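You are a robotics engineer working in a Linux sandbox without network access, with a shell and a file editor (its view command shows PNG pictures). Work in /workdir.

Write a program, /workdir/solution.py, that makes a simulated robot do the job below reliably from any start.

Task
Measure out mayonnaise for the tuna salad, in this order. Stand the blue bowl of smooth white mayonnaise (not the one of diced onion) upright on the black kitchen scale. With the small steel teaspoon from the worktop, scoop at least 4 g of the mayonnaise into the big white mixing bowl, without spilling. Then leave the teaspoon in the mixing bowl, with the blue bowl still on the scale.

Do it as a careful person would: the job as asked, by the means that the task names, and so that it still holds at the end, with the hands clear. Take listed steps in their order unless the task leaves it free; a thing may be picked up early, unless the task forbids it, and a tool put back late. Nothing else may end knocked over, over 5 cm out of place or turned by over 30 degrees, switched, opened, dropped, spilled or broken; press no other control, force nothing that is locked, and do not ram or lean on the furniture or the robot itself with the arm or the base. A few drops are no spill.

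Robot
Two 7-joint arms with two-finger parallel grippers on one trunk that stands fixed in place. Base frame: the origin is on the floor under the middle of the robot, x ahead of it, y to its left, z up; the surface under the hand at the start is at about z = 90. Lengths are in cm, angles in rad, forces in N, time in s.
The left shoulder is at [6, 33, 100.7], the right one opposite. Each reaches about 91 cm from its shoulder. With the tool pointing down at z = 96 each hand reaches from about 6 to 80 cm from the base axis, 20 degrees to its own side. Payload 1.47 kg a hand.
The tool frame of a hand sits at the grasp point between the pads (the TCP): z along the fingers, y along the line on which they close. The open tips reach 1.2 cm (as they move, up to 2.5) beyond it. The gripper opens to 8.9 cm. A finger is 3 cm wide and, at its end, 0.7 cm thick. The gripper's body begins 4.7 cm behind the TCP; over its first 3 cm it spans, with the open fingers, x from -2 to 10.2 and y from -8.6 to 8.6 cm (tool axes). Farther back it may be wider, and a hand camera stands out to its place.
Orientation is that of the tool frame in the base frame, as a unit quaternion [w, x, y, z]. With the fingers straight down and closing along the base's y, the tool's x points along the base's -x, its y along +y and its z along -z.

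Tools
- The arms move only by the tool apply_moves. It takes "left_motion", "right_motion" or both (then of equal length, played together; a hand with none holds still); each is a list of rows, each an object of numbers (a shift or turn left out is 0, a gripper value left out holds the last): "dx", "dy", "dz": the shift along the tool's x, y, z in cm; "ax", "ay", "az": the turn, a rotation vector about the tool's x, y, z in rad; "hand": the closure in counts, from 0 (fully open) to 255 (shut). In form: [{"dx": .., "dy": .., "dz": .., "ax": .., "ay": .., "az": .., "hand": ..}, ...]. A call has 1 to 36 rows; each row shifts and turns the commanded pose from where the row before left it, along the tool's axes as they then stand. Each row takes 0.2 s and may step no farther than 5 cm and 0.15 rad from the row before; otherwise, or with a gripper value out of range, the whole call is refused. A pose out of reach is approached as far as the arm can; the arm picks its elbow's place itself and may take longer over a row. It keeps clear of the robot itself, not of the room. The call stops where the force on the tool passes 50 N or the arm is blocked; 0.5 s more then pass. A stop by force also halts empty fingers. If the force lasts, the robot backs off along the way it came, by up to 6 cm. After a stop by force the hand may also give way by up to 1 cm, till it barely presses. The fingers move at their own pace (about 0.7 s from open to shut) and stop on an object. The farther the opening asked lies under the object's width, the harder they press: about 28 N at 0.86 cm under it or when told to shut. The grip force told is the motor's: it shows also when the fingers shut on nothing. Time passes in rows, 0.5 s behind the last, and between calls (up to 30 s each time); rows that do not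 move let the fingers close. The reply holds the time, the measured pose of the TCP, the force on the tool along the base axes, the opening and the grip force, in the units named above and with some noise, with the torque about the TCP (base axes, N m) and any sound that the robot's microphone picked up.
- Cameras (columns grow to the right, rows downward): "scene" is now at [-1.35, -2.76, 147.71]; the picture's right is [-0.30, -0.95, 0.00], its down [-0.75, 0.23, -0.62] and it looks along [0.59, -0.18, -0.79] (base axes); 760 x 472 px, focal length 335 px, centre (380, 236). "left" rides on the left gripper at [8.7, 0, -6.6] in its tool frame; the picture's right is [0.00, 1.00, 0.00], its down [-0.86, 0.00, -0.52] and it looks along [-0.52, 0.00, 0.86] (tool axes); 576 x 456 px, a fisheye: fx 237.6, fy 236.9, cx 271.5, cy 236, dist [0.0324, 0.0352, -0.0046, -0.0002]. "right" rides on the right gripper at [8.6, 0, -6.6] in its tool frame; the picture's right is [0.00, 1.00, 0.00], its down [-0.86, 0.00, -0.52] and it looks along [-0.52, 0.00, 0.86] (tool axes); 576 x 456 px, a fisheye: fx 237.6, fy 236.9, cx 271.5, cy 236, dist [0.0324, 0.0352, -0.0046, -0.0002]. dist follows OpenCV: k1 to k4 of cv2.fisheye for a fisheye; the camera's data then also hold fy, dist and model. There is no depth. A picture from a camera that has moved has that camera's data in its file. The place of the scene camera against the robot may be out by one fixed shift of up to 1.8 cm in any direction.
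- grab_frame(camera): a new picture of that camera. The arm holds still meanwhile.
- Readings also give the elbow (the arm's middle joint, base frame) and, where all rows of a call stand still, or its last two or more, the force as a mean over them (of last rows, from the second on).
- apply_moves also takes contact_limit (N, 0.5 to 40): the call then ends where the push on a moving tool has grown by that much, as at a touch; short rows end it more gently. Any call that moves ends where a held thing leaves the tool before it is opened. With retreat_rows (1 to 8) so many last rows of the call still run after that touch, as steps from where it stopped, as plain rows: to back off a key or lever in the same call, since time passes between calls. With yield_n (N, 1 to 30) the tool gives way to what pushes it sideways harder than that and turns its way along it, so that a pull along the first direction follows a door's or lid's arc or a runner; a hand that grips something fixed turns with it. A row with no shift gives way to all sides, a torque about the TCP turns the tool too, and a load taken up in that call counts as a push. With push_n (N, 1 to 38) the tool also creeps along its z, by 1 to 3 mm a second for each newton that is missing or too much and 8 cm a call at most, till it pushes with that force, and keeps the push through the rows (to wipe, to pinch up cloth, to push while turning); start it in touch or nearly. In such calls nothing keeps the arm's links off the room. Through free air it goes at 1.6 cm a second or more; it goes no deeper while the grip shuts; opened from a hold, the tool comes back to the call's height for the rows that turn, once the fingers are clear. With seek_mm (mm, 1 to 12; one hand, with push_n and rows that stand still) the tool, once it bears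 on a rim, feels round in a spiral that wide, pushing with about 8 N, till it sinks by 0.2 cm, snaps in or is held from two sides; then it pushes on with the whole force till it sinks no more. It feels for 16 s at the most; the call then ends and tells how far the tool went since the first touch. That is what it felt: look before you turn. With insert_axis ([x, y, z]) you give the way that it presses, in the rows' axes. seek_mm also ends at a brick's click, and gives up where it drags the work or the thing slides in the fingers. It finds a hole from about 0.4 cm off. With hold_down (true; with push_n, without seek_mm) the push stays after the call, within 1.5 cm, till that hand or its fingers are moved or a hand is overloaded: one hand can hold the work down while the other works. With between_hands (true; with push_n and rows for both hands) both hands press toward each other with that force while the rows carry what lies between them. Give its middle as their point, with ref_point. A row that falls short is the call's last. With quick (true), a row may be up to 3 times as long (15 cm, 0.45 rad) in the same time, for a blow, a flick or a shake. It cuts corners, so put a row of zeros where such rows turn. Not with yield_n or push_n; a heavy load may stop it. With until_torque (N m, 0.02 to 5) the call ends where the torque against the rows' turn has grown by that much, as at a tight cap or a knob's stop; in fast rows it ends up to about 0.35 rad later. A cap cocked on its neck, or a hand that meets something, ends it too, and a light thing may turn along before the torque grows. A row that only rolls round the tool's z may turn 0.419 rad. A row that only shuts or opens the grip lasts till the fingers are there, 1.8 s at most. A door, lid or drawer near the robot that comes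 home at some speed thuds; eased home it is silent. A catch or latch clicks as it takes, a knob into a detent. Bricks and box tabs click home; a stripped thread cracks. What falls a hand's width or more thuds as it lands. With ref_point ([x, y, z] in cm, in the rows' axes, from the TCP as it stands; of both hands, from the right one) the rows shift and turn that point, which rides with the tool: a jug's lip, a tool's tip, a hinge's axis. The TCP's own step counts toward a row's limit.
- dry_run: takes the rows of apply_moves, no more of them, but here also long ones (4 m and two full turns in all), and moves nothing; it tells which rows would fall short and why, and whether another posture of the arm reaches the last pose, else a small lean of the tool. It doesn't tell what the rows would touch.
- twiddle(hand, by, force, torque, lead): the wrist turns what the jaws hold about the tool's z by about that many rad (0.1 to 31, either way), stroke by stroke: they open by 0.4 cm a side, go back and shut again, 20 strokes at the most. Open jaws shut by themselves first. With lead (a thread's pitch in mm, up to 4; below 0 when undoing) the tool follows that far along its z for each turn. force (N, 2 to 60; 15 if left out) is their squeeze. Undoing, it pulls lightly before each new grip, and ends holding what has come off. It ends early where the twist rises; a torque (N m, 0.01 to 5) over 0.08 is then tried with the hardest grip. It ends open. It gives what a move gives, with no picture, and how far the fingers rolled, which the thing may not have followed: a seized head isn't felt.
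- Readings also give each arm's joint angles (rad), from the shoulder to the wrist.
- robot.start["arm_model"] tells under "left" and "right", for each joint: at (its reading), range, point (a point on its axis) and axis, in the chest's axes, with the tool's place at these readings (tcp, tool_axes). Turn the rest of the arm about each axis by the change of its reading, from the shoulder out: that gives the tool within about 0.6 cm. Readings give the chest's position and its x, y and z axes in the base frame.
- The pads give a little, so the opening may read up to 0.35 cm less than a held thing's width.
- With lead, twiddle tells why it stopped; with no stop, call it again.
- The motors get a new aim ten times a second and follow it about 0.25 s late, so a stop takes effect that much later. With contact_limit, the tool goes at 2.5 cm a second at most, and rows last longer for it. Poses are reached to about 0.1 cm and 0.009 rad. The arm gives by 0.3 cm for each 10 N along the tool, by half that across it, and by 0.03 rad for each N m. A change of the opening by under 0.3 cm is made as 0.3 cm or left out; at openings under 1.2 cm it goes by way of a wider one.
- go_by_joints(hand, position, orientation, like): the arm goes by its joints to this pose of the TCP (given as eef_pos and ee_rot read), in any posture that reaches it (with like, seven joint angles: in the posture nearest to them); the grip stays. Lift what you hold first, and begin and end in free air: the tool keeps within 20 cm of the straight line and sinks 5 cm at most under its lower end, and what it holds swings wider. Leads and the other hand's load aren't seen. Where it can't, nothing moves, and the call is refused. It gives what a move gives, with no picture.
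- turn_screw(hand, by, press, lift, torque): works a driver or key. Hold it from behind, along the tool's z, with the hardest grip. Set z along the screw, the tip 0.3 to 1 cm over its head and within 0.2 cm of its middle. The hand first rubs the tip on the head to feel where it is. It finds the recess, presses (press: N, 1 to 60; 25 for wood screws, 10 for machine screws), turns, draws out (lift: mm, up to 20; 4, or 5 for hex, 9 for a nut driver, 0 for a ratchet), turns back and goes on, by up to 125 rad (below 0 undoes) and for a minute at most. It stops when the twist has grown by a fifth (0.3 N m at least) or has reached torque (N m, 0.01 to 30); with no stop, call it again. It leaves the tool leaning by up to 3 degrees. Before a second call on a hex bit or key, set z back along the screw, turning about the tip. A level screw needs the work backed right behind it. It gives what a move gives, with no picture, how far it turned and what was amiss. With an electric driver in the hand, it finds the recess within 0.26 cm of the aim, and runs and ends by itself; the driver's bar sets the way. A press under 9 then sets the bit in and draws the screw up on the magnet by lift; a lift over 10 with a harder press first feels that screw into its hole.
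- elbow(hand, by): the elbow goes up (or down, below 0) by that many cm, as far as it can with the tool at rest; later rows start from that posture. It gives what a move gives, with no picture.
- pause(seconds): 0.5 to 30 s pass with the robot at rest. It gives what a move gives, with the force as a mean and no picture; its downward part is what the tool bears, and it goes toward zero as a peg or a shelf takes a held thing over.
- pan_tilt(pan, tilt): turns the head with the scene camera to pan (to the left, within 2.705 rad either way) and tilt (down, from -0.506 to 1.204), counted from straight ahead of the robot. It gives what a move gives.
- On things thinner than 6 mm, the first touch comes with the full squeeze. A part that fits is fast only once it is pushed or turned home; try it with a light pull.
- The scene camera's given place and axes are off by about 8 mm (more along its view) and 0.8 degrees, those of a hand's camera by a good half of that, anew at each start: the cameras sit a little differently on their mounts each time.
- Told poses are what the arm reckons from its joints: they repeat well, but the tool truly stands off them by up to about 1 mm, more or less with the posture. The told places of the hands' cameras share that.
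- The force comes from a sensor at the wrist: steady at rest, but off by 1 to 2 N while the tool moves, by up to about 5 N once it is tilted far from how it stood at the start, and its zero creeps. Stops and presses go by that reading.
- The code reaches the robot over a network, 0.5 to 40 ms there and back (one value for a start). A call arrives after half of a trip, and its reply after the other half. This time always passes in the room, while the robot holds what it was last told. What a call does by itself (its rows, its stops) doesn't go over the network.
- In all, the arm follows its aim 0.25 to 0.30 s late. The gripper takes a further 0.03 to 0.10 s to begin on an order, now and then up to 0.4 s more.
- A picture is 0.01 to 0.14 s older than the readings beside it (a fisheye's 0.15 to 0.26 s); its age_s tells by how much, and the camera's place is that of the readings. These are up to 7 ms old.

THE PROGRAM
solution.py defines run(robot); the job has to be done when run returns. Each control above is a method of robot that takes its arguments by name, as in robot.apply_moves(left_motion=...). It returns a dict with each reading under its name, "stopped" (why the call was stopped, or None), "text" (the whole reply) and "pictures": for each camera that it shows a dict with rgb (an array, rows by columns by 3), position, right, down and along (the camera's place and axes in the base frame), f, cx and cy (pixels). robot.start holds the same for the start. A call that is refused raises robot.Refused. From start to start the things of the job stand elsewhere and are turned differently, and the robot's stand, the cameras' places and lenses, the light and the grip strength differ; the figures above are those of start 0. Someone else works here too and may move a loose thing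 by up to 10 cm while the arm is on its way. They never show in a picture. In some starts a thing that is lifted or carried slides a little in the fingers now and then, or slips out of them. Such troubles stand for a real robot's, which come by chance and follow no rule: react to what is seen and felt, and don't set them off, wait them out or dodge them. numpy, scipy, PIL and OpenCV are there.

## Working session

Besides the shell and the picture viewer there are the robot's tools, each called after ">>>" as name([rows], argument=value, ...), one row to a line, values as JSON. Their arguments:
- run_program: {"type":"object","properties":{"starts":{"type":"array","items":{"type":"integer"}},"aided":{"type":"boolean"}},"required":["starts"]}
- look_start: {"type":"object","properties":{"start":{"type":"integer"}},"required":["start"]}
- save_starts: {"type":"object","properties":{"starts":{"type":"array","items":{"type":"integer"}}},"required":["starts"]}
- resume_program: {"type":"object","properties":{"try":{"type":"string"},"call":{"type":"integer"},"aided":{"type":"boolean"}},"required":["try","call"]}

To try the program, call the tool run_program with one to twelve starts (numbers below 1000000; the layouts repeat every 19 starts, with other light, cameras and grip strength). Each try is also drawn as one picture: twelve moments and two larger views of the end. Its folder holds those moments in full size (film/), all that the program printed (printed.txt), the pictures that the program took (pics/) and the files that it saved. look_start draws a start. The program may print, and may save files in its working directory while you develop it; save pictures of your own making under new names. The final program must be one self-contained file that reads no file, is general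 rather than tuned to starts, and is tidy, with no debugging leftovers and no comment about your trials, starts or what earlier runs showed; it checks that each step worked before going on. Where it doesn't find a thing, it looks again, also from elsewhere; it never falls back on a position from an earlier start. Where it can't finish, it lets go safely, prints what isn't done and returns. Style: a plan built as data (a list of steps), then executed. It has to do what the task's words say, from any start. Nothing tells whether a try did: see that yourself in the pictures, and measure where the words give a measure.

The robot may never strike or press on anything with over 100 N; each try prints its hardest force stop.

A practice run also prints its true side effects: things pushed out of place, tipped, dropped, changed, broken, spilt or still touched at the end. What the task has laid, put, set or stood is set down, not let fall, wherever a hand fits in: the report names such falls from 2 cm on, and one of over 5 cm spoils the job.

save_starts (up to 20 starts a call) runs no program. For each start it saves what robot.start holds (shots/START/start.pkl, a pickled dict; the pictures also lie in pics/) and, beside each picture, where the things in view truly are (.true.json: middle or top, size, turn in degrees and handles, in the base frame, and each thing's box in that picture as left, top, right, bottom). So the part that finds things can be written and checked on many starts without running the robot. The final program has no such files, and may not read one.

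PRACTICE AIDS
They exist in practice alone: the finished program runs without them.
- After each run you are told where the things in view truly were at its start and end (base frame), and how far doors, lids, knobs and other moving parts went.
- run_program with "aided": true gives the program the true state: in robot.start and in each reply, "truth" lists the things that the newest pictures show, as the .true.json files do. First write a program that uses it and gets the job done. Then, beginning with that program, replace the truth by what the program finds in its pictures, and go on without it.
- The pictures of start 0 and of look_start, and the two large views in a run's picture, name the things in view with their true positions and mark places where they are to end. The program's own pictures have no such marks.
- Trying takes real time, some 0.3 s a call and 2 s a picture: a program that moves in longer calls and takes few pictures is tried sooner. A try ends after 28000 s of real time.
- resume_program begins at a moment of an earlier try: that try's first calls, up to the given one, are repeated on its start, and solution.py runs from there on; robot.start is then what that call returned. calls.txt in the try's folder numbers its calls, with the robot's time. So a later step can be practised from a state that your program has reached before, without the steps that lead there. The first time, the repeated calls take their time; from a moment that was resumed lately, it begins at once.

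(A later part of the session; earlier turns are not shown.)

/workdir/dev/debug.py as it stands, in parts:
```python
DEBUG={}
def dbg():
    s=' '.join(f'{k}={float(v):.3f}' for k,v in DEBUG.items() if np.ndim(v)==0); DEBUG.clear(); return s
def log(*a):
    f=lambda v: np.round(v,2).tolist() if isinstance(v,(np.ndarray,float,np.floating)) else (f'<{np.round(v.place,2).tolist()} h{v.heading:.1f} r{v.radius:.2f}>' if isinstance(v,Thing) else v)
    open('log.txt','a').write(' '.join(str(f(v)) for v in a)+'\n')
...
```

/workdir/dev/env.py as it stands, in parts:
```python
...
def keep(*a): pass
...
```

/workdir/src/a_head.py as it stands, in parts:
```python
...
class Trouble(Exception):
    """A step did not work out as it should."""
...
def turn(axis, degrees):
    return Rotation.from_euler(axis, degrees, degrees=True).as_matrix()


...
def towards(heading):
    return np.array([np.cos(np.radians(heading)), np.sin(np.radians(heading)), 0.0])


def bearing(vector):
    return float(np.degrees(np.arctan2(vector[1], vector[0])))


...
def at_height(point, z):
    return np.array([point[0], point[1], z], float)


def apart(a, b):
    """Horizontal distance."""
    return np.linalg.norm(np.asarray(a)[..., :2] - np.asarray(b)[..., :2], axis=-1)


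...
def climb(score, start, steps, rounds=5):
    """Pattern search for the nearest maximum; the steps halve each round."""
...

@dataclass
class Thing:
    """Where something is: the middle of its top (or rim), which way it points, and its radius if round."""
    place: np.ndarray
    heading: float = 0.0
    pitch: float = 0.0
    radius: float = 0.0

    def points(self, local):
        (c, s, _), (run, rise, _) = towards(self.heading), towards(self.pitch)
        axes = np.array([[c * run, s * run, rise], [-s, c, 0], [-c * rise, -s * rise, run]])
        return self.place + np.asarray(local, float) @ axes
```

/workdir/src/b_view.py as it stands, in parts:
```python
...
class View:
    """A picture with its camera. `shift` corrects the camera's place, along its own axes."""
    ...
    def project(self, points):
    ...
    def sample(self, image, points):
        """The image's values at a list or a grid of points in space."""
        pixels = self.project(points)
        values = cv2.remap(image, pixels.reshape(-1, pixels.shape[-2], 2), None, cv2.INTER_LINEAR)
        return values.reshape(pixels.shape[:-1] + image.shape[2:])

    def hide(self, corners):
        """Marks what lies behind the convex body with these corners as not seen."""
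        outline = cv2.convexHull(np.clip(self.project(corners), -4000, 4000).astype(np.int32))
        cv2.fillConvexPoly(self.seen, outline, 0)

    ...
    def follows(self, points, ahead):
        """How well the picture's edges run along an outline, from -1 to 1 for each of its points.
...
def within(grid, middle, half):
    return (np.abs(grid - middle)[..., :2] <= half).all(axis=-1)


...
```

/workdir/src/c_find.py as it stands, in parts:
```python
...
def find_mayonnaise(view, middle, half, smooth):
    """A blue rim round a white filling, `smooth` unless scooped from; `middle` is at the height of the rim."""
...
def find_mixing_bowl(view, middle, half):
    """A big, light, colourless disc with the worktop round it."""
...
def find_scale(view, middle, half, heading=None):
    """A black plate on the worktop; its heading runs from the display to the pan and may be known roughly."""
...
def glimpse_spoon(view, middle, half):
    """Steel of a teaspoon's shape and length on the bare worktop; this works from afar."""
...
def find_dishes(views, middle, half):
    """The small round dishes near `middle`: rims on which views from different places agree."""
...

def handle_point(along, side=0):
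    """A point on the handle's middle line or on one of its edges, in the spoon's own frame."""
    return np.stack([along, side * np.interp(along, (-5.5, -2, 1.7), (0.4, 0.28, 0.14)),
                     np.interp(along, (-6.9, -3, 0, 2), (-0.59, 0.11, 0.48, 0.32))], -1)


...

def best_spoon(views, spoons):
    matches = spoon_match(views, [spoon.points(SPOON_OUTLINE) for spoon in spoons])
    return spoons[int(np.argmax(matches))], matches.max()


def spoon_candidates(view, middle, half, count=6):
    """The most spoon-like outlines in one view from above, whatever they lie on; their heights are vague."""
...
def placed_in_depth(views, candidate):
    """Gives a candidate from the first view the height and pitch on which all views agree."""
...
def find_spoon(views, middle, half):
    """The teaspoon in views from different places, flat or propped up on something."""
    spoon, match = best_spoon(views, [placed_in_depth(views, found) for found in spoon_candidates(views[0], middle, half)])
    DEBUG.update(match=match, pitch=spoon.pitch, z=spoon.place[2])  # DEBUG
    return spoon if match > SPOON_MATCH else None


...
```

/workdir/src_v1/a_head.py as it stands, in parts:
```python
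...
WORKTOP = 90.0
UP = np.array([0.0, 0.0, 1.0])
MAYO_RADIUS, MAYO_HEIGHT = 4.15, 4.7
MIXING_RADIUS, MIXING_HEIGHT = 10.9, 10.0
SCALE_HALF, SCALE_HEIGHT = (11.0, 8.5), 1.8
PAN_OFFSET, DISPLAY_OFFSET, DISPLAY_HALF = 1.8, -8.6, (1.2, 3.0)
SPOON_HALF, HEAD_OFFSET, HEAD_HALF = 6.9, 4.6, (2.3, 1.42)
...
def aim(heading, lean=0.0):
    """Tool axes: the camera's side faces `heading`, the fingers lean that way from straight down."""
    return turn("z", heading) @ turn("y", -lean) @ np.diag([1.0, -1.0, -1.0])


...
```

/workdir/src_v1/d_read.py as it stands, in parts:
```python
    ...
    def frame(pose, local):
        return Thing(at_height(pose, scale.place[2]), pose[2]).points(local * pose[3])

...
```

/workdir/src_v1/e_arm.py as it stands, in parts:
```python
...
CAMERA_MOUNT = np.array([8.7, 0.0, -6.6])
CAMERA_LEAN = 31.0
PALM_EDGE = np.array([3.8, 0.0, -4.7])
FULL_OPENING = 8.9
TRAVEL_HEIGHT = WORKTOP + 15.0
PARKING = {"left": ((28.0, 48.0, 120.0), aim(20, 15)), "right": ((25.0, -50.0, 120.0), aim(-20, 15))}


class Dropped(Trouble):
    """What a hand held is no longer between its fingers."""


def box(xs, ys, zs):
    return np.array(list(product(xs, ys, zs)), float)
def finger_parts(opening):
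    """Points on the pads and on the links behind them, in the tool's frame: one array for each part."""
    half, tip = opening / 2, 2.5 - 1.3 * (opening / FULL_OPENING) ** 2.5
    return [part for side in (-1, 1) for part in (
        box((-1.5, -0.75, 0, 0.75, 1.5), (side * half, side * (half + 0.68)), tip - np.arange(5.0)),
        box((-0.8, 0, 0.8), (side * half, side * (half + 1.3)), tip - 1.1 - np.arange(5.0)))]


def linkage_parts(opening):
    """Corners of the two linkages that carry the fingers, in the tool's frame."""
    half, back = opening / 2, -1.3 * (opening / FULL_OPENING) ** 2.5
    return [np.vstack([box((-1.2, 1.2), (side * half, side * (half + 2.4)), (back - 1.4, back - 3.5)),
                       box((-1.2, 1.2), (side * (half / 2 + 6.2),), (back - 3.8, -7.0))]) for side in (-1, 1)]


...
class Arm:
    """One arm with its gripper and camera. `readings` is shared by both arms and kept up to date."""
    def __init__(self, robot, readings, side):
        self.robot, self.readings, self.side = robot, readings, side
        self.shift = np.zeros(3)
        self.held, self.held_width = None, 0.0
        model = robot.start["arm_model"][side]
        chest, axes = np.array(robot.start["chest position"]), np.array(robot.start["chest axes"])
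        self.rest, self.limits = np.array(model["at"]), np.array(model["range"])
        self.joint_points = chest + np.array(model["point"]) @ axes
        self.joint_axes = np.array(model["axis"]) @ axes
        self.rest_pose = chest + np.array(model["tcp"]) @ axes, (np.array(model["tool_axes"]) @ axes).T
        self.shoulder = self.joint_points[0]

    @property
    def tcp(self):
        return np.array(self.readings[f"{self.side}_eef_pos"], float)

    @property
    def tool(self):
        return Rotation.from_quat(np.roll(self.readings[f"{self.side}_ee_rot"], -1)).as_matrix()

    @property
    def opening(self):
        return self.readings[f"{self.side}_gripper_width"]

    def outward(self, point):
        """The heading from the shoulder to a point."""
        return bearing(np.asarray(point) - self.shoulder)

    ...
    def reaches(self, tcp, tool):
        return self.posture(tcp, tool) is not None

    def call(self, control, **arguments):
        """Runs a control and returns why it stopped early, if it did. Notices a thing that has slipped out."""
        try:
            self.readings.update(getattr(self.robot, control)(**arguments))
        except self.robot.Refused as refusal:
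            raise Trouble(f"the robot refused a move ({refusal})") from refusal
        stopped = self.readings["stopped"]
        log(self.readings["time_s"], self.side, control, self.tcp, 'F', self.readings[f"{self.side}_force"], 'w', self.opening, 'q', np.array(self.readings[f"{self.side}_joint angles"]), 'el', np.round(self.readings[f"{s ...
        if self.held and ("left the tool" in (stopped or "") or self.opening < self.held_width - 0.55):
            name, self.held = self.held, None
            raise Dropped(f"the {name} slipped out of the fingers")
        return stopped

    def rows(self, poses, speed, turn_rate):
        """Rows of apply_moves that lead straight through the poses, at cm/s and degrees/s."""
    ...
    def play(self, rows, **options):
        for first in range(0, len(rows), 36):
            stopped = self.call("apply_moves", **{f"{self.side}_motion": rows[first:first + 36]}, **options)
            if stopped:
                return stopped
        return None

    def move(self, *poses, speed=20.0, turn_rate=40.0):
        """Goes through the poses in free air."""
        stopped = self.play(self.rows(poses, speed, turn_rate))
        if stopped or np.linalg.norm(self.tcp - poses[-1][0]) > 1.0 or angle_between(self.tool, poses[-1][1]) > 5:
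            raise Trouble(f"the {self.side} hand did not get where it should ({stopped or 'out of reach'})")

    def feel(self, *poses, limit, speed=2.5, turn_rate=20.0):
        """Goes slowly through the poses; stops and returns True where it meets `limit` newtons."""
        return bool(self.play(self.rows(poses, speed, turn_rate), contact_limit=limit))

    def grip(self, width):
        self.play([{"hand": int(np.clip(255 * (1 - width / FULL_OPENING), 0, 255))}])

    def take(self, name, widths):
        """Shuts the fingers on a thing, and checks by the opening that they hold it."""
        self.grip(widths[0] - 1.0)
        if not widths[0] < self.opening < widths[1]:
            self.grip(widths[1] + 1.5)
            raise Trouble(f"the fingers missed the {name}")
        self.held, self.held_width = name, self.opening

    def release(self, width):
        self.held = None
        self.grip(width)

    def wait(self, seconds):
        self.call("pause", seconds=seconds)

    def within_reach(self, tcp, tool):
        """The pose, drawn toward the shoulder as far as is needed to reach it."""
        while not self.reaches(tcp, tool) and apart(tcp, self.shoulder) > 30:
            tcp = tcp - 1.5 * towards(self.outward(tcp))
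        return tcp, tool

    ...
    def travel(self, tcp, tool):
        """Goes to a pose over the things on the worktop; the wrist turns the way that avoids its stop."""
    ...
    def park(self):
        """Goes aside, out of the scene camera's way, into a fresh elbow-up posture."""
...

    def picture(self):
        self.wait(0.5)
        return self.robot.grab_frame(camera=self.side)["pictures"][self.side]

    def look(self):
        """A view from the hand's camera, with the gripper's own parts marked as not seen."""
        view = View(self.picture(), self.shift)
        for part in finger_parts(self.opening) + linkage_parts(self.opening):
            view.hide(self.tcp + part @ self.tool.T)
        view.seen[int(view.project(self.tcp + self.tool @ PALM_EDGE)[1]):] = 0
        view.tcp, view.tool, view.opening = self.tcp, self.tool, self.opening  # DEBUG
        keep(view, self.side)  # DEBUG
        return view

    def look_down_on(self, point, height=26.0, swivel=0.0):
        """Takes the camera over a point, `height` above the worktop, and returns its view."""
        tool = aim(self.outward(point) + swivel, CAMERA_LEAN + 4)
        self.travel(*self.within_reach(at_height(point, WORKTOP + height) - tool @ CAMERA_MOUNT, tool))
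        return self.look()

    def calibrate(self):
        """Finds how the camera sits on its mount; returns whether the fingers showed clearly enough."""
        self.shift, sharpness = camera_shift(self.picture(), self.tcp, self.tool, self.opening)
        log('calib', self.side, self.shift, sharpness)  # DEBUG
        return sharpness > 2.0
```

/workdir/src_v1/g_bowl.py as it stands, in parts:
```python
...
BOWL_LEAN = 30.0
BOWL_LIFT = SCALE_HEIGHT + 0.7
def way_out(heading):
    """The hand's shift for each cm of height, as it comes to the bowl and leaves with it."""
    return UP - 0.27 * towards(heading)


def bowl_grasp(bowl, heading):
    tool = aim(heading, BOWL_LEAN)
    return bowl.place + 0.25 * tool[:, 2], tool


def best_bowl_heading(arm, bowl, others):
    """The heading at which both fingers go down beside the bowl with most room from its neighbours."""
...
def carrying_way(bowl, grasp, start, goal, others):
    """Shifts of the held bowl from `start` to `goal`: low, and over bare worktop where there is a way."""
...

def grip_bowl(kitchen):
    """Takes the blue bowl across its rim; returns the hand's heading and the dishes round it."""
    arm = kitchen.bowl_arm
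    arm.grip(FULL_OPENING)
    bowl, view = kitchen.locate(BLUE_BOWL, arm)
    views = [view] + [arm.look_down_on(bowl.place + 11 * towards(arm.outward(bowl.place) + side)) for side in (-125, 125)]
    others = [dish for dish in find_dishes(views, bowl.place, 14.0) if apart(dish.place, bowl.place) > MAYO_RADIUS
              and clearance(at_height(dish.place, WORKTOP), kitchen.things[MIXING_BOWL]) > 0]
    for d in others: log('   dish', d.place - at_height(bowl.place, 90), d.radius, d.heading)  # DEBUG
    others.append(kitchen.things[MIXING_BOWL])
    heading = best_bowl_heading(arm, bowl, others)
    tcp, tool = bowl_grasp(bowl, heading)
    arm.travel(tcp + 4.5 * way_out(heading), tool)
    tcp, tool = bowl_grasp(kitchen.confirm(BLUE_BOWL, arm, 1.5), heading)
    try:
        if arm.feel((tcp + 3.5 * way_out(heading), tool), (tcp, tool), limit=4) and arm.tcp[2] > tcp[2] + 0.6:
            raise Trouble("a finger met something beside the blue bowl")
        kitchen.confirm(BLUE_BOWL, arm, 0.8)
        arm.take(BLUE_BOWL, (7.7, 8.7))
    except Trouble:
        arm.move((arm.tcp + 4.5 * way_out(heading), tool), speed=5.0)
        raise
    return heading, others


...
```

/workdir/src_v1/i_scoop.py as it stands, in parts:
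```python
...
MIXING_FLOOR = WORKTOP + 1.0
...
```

View /workdir/tmp/m.png

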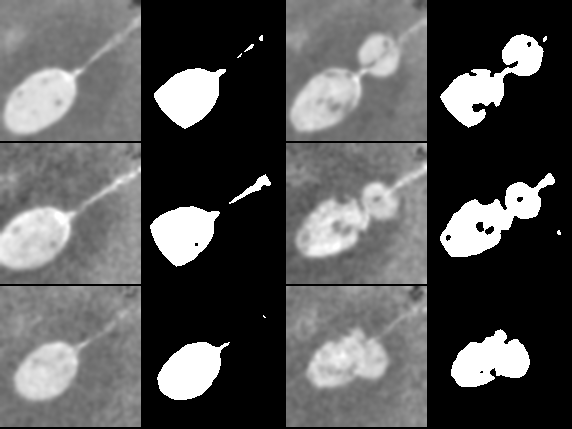

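```bash
cd /workdir && python3 - <<'E'
p='src/c_find.py'; s=open(p).read()
a=s.index("def handle_point"); b=s.index("def best_spoon")
s=s[:a]+'''def handle_point(along, side=0, grow=0.0):
    """A point on the handle's middle line or on one of its edges, in the spoon's own frame."""
    return np.stack([along, side * (np.interp(along, (-5.5, -2, 1.7), (0.4, 0.28, 0.14)) + grow),
                     np.interp(along, (-6.9, -3, 0, 2), (-0.59, 0.11, 0.48, 0.32))], -1)


def spoon_outline(grow=0.0):
    """Forty points round the head and forty round the handle, and the same a little farther along."""
    def points(step):
        angles, along = np.linspace(-2.6, 2.6, 40) + step, np.linspace(-6.4, 1.7, 18) + step
        head = np.stack([HEAD_OFFSET + (HEAD_HALF[0] + grow) * np.cos(angles),
                         (HEAD_HALF[1] + grow) * np.sin(angles), np.full(40, 0.15)], -1)
        end = handle_point(np.full(4, -6.93 - grow), np.linspace(-0.4, 0.4, 4) + step)
        return np.vstack([head, handle_point(along[::-1], -1, grow), end, handle_point(along, 1, grow)])

    return np.stack([points(0.0), points(0.04)])


SPOON_OUTLINE = spoon_outline()
SPOON_MATCH = 0.2


def outline_fits(views, outlines):
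    outlines = np.asarray(outlines)
    return np.mean([view.follows(outlines[..., 0, :, :], outlines[..., 1, :, :]) for view in views], axis=0)


def spoon_match(views, outlines):
    """How well head and handle of each placed SPOON_OUTLINE follow the views' edges, from 0 to 1."""
    fits = outline_fits(views, outlines)
    return np.sqrt(np.maximum(fits[..., :40].mean(axis=-1), 0) * np.maximum(fits[..., 40:].mean(axis=-1), 0))


def spoon_likeness(views, spoon):
    """A stricter measure: edges on every part of the outline, none just outside it, and no colour within."""
    on, outside = outline_fits(views, spoon.points([SPOON_OUTLINE, spoon_outline(0.6)])).reshape(2, 8, 10).mean(axis=2)
    rgb = np.array([view.sample(view.rgb, spoon.points(handle_point(np.linspace(-6, 6, 25)))) for view in views])
    colour = np.median(np.ptp(rgb, axis=-1) / (rgb.max(axis=-1) + 15))
    return np.exp(np.log(np.maximum(on - np.maximum(outside, 0), 0.02)).mean()) * np.clip(1.7 - 3 * colour, 0, 1)


'''+s[b:]
s=s.replace('''    spoon, match = best_spoon(views, [placed_in_depth(views, found) for found in spoon_candidates(views[0], middle, half)])
    DEBUG.update(match=match, pitch=spoon.pitch, z=spoon.place[2])  # DEBUG
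    return spoon if match > SPOON_MATCH else None
''','''    spoons = [placed_in_depth(views, candidate) for candidate in spoon_candidates(views[0], middle, half)]
    likeness = [spoon_likeness(views, spoon) for spoon in spoons]
    DEBUG.update(like=max(likeness), next=sorted(likeness)[-2], rank=np.argmax(likeness), pitch=spoons[int(np.argmax(likeness))].pitch, z=spoons[int(np.argmax(likeness))].place[2])  # DEBUG
    return spoons[int(np.argmax(likeness))] if max(likeness) > SPOON_MATCH else None
''')
s+='''@dataclass
class Hold:
    """How the spoon sits in the hand: its head in the tool's frame, and the tool's axes when it lies level."""
    head: np.ndarray
    level: np.ndarray

    @classmethod
    def of(cls, spoon, tcp, tool):
        return cls((spoon.points(SPOON_HEAD) - tcp) @ tool, (spoon.points(np.eye(3)) - spoon.place) @ tool)

    @property
    def lean(self):
        return np.degrees(np.arctan2(self.level[0, 2], -self.level[2, 2]))

    def in_tool(self, local):
        return self.head + (local - SPOON_HEAD) @ self.level

    def lying(self, tcp, tool):
        """The spoon's place and direction with the tool at this pose."""
        axis = tool @ self.level[0]
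        return Thing(tcp + tool @ self.in_tool(np.zeros(3)), bearing(axis), np.degrees(np.arcsin(axis[2])))

    def pose(self, head_place, heading, dip=0.0, spin=0.0):
        """The tool's pose for the head at a place, dipped from level, and spun round the tool's axis."""
        tool = turn("z", heading) @ turn("y", max(dip, self.lean - FLATTEST_LEAN)) @ self.level @ turn("z", spin)
        return head_place - tool @ self.head, tool

    def slid(self, along, dip, swing=0.0, up=0.0, aside=0.0):
        """The hold after the spoon has shifted and has turned about the pads."""
        level = Thing(np.zeros(3), swing, -dip).points(np.eye(3)) @ self.level
        return Hold(PAD_CORNER + (self.level @ (self.head - PAD_CORNER) + (along, aside, up)) @ level, level)

    def followed(self, view, tcp, tool):
        """The hold that the hand's own camera shows now; of two that fit alike, the one that has slid less."""
        def match(slides):
            outlines = [tcp + self.slid(*slide).in_tool(SPOON_OUTLINE) @ tool.T for slide in slides]
            return spoon_match([view], outlines) - np.abs(slides) @ (0.04, 0.002, 0.004, 0.08, 0.04)

        slides = np.array(list(product(np.linspace(-1.8, 1.8, 25), np.arange(-12, 37, 2), (-1.2, 0, 1.2), [0], [0])))
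        slide, value = climb(lambda one: match([one])[0], slides[np.argmax(match(slides))], [0.1, 1.2, 0.6, 0.1, 0.06], 2)
        log('   hold', slide, value, match([np.zeros(5)])[0], self.slid(*slide).head, self.slid(*slide).lean)  # DEBUG
        return self.slid(*slide) if value > SPOON_MATCH else self


'''
s=s.replace('''SPOON_OUTLINE = spoon_outline()
''','''SPOON_OUTLINE = spoon_outline()
SPOON_HEAD = np.array([HEAD_OFFSET, 0.0, -0.3])
''')
open(p,'w').write(s)

p='src/e_arm.py'; s=open(p).read()
s=s.replace("PALM_EDGE = np.array([3.8, 0.0, -4.7])\n","PALM_EDGE = np.array([3.8, 0.0, -4.7])\nPAD_CORNER = np.array([-1.1, 0.0, 2.0])\nFLATTEST_LEAN = 58.0\n")
s=s.replace("        self.held, self.held_width = None, 0.0\n","        self.held, self.held_width, self.hold = None, 0.0, None\n")
s=s.replace('''    def outward(self, point):''','''    @property
    def pose(self):
        return self.tcp, self.tool

    def outward(self, point):''')
s=s.replace('''        if self.held and ("left the tool" in (stopped or "") or self.opening < self.held_width - 0.55):
            name, self.held = self.held, None
            raise Dropped(f"the {name} slipped out of the fingers")
''','''        if self.held and self.opening < self.held_width - 0.55:
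            name = self.held
            self.release(FULL_OPENING)
            raise Trouble(f"the {name} slipped out of the fingers")
''')
s=s.replace('''class Dropped(Trouble):
    """What a hand held is no longer between its fingers."""


''','')
s=s.replace('''    def move(self, *poses, speed=20.0, turn_rate=40.0):
        """Goes through the poses in free air."""
        stopped = self.play(self.rows(poses, speed, turn_rate))
''','''    def move(self, *poses, speed=20.0, turn_rate=40.0):
        """Goes through the poses in free air."""
        stopped = self.play(self.rows(poses, speed, turn_rate))
''')
s=s.replace('''        self.held = None
        self.grip(width)''','''        self.held = self.hold = None
        self.grip(width)''')
s=s.replace('''        """The pose, drawn toward the shoulder as far as is needed to reach it."""
        while not self.reaches(tcp, tool) and apart(tcp, self.shoulder) > 30:
            tcp = tcp - 1.5 * towards(self.outward(tcp))
''','''        """The pose, drawn toward the middle of the arm's range as far as is needed to reach it."""
        while not self.reaches(tcp, tool) and abs(apart(tcp, self.shoulder) - 42) > 2:
            tcp = tcp - 1.5 * np.sign(apart(tcp, self.shoulder) - 42) * towards(self.outward(tcp))
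''')
a=s.index("    def picture(self):"); b=s.index("    def calibrate(self):")
s=s[:a]+'''    def picture(self):
        self.wait(0.5)
        reply = self.robot.grab_frame(camera=self.side); self.truth = reply.get('truth'); return reply["pictures"][self.side]  # DEBUG
        return self.robot.grab_frame(camera=self.side)["pictures"][self.side]

    def look(self):
        """A view from the hand's camera. The gripper and a held spoon, which is followed, count as not seen."""
        view, (tcp, tool) = View(self.picture(), self.shift), self.pose
        for part in finger_parts(self.opening) + linkage_parts(self.opening):
            view.hide(tcp + part @ tool.T)
        view.seen[int(view.project(tcp + tool @ PALM_EDGE)[1]):] = 0
        view.tcp, view.tool, view.opening, view.truth, view.hold = tcp, tool, self.opening, self.truth, self.hold and (self.hold.head, self.hold.level)  # DEBUG
        keep(view, self.side)  # DEBUG
        if self.hold:
            self.hold = self.hold.followed(view, tcp, tool)
            for part in np.split(self.hold.in_tool(spoon_outline(0.35)[0]), 2):
                view.hide(tcp + part @ tool.T)
        return view

    def look_down_on(self, point, height=26.0):
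        """Takes the camera over a point, `height` above the worktop, and returns its view."""
        tool = aim(self.outward(point), CAMERA_LEAN + 4)
        camera = at_height(point, WORKTOP + height) - 2 * towards(self.outward(point))
        self.travel(*self.within_reach(camera - tool @ CAMERA_MOUNT, tool))
        return self.look()

    def look_from_both_sides(self, point):
        return [self.look_down_on(point + 10 * towards(self.outward(point) + side)) for side in (115, -115)]

'''+s[b:]
open(p,'w').write(s)
E
cat > src/f_kitchen.py <<'E'
# ---------------------------------------------------------------------------- what the robot knows

BLUE_BOWL, MIXING_BOWL, SCALE, SPOON = "blue bowl", "mixing bowl", "scale", "teaspoon"
SEARCH_MIDDLE, SEARCH_HALF = np.array([54.0, 0.0, WORKTOP]), (34.0, 50.0)
MIXING_PROFILE = (4.3, 6.5, 8.5, 10.0), (MIXING_FLOOR, 2.6, 5.3, MIXING_HEIGHT)


class Kitchen:
    """The two arms, where each thing was last seen, and how far the scooping has got."""

    def __init__(self, robot):
        self.robot = robot
        readings = dict(robot.start)
        self.spoon_arm, self.bowl_arm = Arm(robot, readings, "left"), Arm(robot, readings, "right")
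        self.arms = (self.spoon_arm, self.bowl_arm)
        self.things = {}
        self.scoops = 0
        self.grams_on_spoon = None
        self.grams_tipped = 0
        self.dollop = 0.0

    def on_scale(self, points, margin=0.0):
        if SCALE not in self.things:
            return False
        scale = self.things[SCALE]
        return within((points - scale.place) @ turn("z", scale.heading), 0, np.add(SCALE_HALF, margin))

    def ground(self, points, margin=0.0):
        """The height of the worktop or the scale under points."""
        return WORKTOP + SCALE_HEIGHT * self.on_scale(points, margin)

    def surface(self, points, margin):
        """The greatest height of the worktop, the scale and the two bowls within `margin` of points."""
        bowl, from_middle = self.things[BLUE_BOWL], apart(points, self.things[MIXING_BOWL].place)
        in_mixing_bowl = WORKTOP + np.interp(from_middle + margin, *MIXING_PROFILE)
        return np.maximum.reduce([self.ground(points, margin),
                                  bowl.place[2] * (apart(points, bowl.place) < MAYO_RADIUS + margin),
                                  in_mixing_bowl * (from_middle < MIXING_RADIUS + margin)])

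    def spot(self, name, view, near, half, heading=None):
        """Looks for a thing in one view and remembers it if it is there."""
        if name == SCALE:
            thing = find_scale(view, near, half, heading)
        elif name == MIXING_BOWL:
            thing = find_mixing_bowl(view, near, half)
        elif name == SPOON:
            thing = glimpse_spoon(view, near, half)
        else:
            smooth = not (self.scoops or self.spoon_arm.held)
            thing = find_mayonnaise(view, at_height(near, self.ground(near) + MAYO_HEIGHT), half, smooth)
            if thing and self.ground(thing.place) != self.ground(near):
                thing = find_mayonnaise(view, at_height(thing.place, self.ground(thing.place) + MAYO_HEIGHT), 4.0, smooth)
        log('spot', name, thing, dbg())  # DEBUG
        if thing:
            self.things[name] = thing
        return thing

    def spot_again(self, name, view):
        """Looks for a thing where it was, then as far round that place as someone may have moved it."""
        before = self.things[name]
        return self.spot(name, view, before.place, 12.0, before.heading)

    def overview(self, pan=0.0):
        self.bowl_arm.call("pan_tilt", pan=pan, tilt=0.85)
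        return View(self.robot.grab_frame(camera="scene")["pictures"]["scene"])

    def guesses(self, name):
        """Places to look for a thing: where it was, where the scene camera shows it, then all over."""
        if name in self.things:
            yield self.things[name].place
        for pan in (0.0, 0.45, -0.45):
            for arm in self.arms:
                arm.park()
            if self.spot(name, self.overview(pan), SEARCH_MIDDLE, SEARCH_HALF):
                yield self.things[name].place
        for y, x in product((24, 0, -24), (-12, 12)):
            yield SEARCH_MIDDLE + (x, y, 0)

    def locate(self, name, height=26.0):
        """Finds a bowl or the scale from above with the hand's camera; returns it and the view."""
        for guess in self.guesses(name):
            for _ in range(2):
                view = self.bowl_arm.look_down_on(guess, height)
                thing = self.spot(name, view, guess, 14.0)
                if not thing:
                    break
                if apart(thing.place, guess) < 6:
                    return thing, view
                guess = thing.place
        raise Trouble(f"the {name} was not found")

    def locate_spoon(self):
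        """Finds the teaspoon from three places above it; returns it and the views."""
        for guess in self.guesses(SPOON):
            for _ in range(2):
                views = [self.spoon_arm.look_down_on(guess), *self.spoon_arm.look_from_both_sides(guess)]
                spoon = find_spoon(views, guess, 13.0)
                log('find spoon', spoon, dbg())  # DEBUG
                if not spoon:
                    break
                flat = at_height(spoon.place, self.ground(spoon.place) + SPOON_MIDDLE)
                if abs(spoon.pitch) < 5 and abs(spoon.place[2] - flat[2]) < 0.7:
                    spoon = Thing(flat, spoon.heading)
                self.things[SPOON] = spoon
                if apart(spoon.place, guess) < 7:
                    return spoon, views
                guess = spoon.place
        raise Trouble("the teaspoon was not found")


def survey(kitchen):
    for arm in kitchen.arms:
        arm.park()
        if not arm.calibrate():
            arm.look_down_on(arm.shoulder + (45, 0, 0))
            arm.calibrate()
            arm.park()
    view = kitchen.overview()
    for name in (SCALE, MIXING_BOWL, BLUE_BOWL):
        if not kitchen.spot(name, view, SEARCH_MIDDLE, SEARCH_HALF):
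            kitchen.locate(name)
    if not kitchen.spot(SPOON, view, SEARCH_MIDDLE, SEARCH_HALF):
        kitchen.locate_spoon()


def all_found(kitchen):
    return len(kitchen.things) == 4


E
python3 - <<'E'
p='/workdir/src/g_bowl.py'; s=open(p).read()
a=s.index("def grip_bowl")
s=s[:a]+'''def bowl_still_there(kitchen, tolerance):
    before = kitchen.things[BLUE_BOWL]
    bowl = kitchen.spot_again(BLUE_BOWL, kitchen.bowl_arm.look())
    if not bowl or apart(bowl.place, before.place) > tolerance:
        raise Trouble("the blue bowl is no longer where it was")
    return bowl


def grip_bowl(kitchen):
    """Takes the blue bowl across its rim; returns the hand's heading and the dishes round it."""
    arm = kitchen.bowl_arm
    bowl, view = kitchen.locate(BLUE_BOWL)
    dishes = find_dishes([view, *arm.look_from_both_sides(bowl.place)], bowl.place, 14.0)
    mixing, _ = kitchen.locate(MIXING_BOWL, 32.0)
    others = [mixing] + [dish for dish in dishes if apart(dish.place, bowl.place) > MAYO_RADIUS
                         and apart(dish.place, mixing.place) > MIXING_RADIUS]
    for d in others: log('   dish', d.place - at_height(bowl.place, 90), d.radius, d.heading)  # DEBUG
    heading = best_bowl_heading(arm, bowl, others)
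    tcp, tool = bowl_grasp(bowl, heading)
    arm.travel(tcp + 4.5 * way_out(heading), tool)
    tcp, tool = bowl_grasp(bowl_still_there(kitchen, 1.5), heading)
    try:
        if arm.feel((tcp + 3.5 * way_out(heading), tool), (tcp, tool), limit=4) and arm.tcp[2] > tcp[2] + 0.6:
            raise Trouble("a finger met something beside the blue bowl")
        bowl_still_there(kitchen, 0.8)
        arm.take(BLUE_BOWL, (7.7, 8.7))
    except Trouble:
        arm.move((arm.tcp + 4.5 * way_out(heading), tool), speed=5.0)
        raise
    return heading, others


def carry_bowl_over_pan(kitchen, heading, others):
    arm = kitchen.bowl_arm
    bowl, tcp, tool = kitchen.things[BLUE_BOWL], arm.tcp, aim(heading, BOWL_LEAN)
    lift = max(0.7, WORKTOP + BOWL_LIFT + MAYO_HEIGHT - bowl.place[2])
    try:
        arm.move((tcp + lift * way_out(heading), tool), speed=3.0)
        for _ in range(3):
            goal = at_height(pan_middle(kitchen) - bowl.place, lift)
            if apart(arm.tcp - tcp, goal) < 1.5:
                break
            way = carrying_way(bowl, (tcp, tool), at_height(arm.tcp - tcp, lift), goal, others)
            log('way', way[::4].round(1))  # DEBUG
            arm.move(*[(tcp + shift, tool) for shift in way], speed=10.0)
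            kitchen.spot_again(SCALE, arm.look())
    finally:
        kitchen.things[BLUE_BOWL] = Thing(bowl.place + arm.tcp - tcp, radius=MAYO_RADIUS)


def set_bowl_down(arm):
    arm.feel((at_height(arm.tcp, WORKTOP + MAYO_HEIGHT - 1.0), arm.tool), limit=3.5, speed=1.0)
    arm.release(FULL_OPENING)
    arm.move((arm.tcp - 5 * arm.tool[:, 2] + UP, arm.tool), speed=6.0)


def pan_middle(kitchen):
    return kitchen.things[SCALE].points((PAN_OFFSET, 0, 0))


def bowl_seen_on_pan(kitchen, view):
    """Whether the view shows the blue rim, level and round its filling, over the middle of the scale's pan."""
    bowl = kitchen.spot(BLUE_BOWL, view, pan_middle(kitchen), 11.0)
    return bowl is not None and apart(bowl.place, pan_middle(kitchen)) < 3.0


def bowl_stands_on_scale(kitchen):
    kitchen.spoon_arm.park()
    return bowl_seen_on_pan(kitchen, kitchen.locate(SCALE)[1])


def stand_bowl_on_scale(kitchen):
    try:
        carry_bowl_over_pan(kitchen, *grip_bowl(kitchen))
    finally:
        if kitchen.bowl_arm.held:
            set_bowl_down(kitchen.bowl_arm)


'''
open(p,'w').write(s)
E
```

```text
(no output)
```

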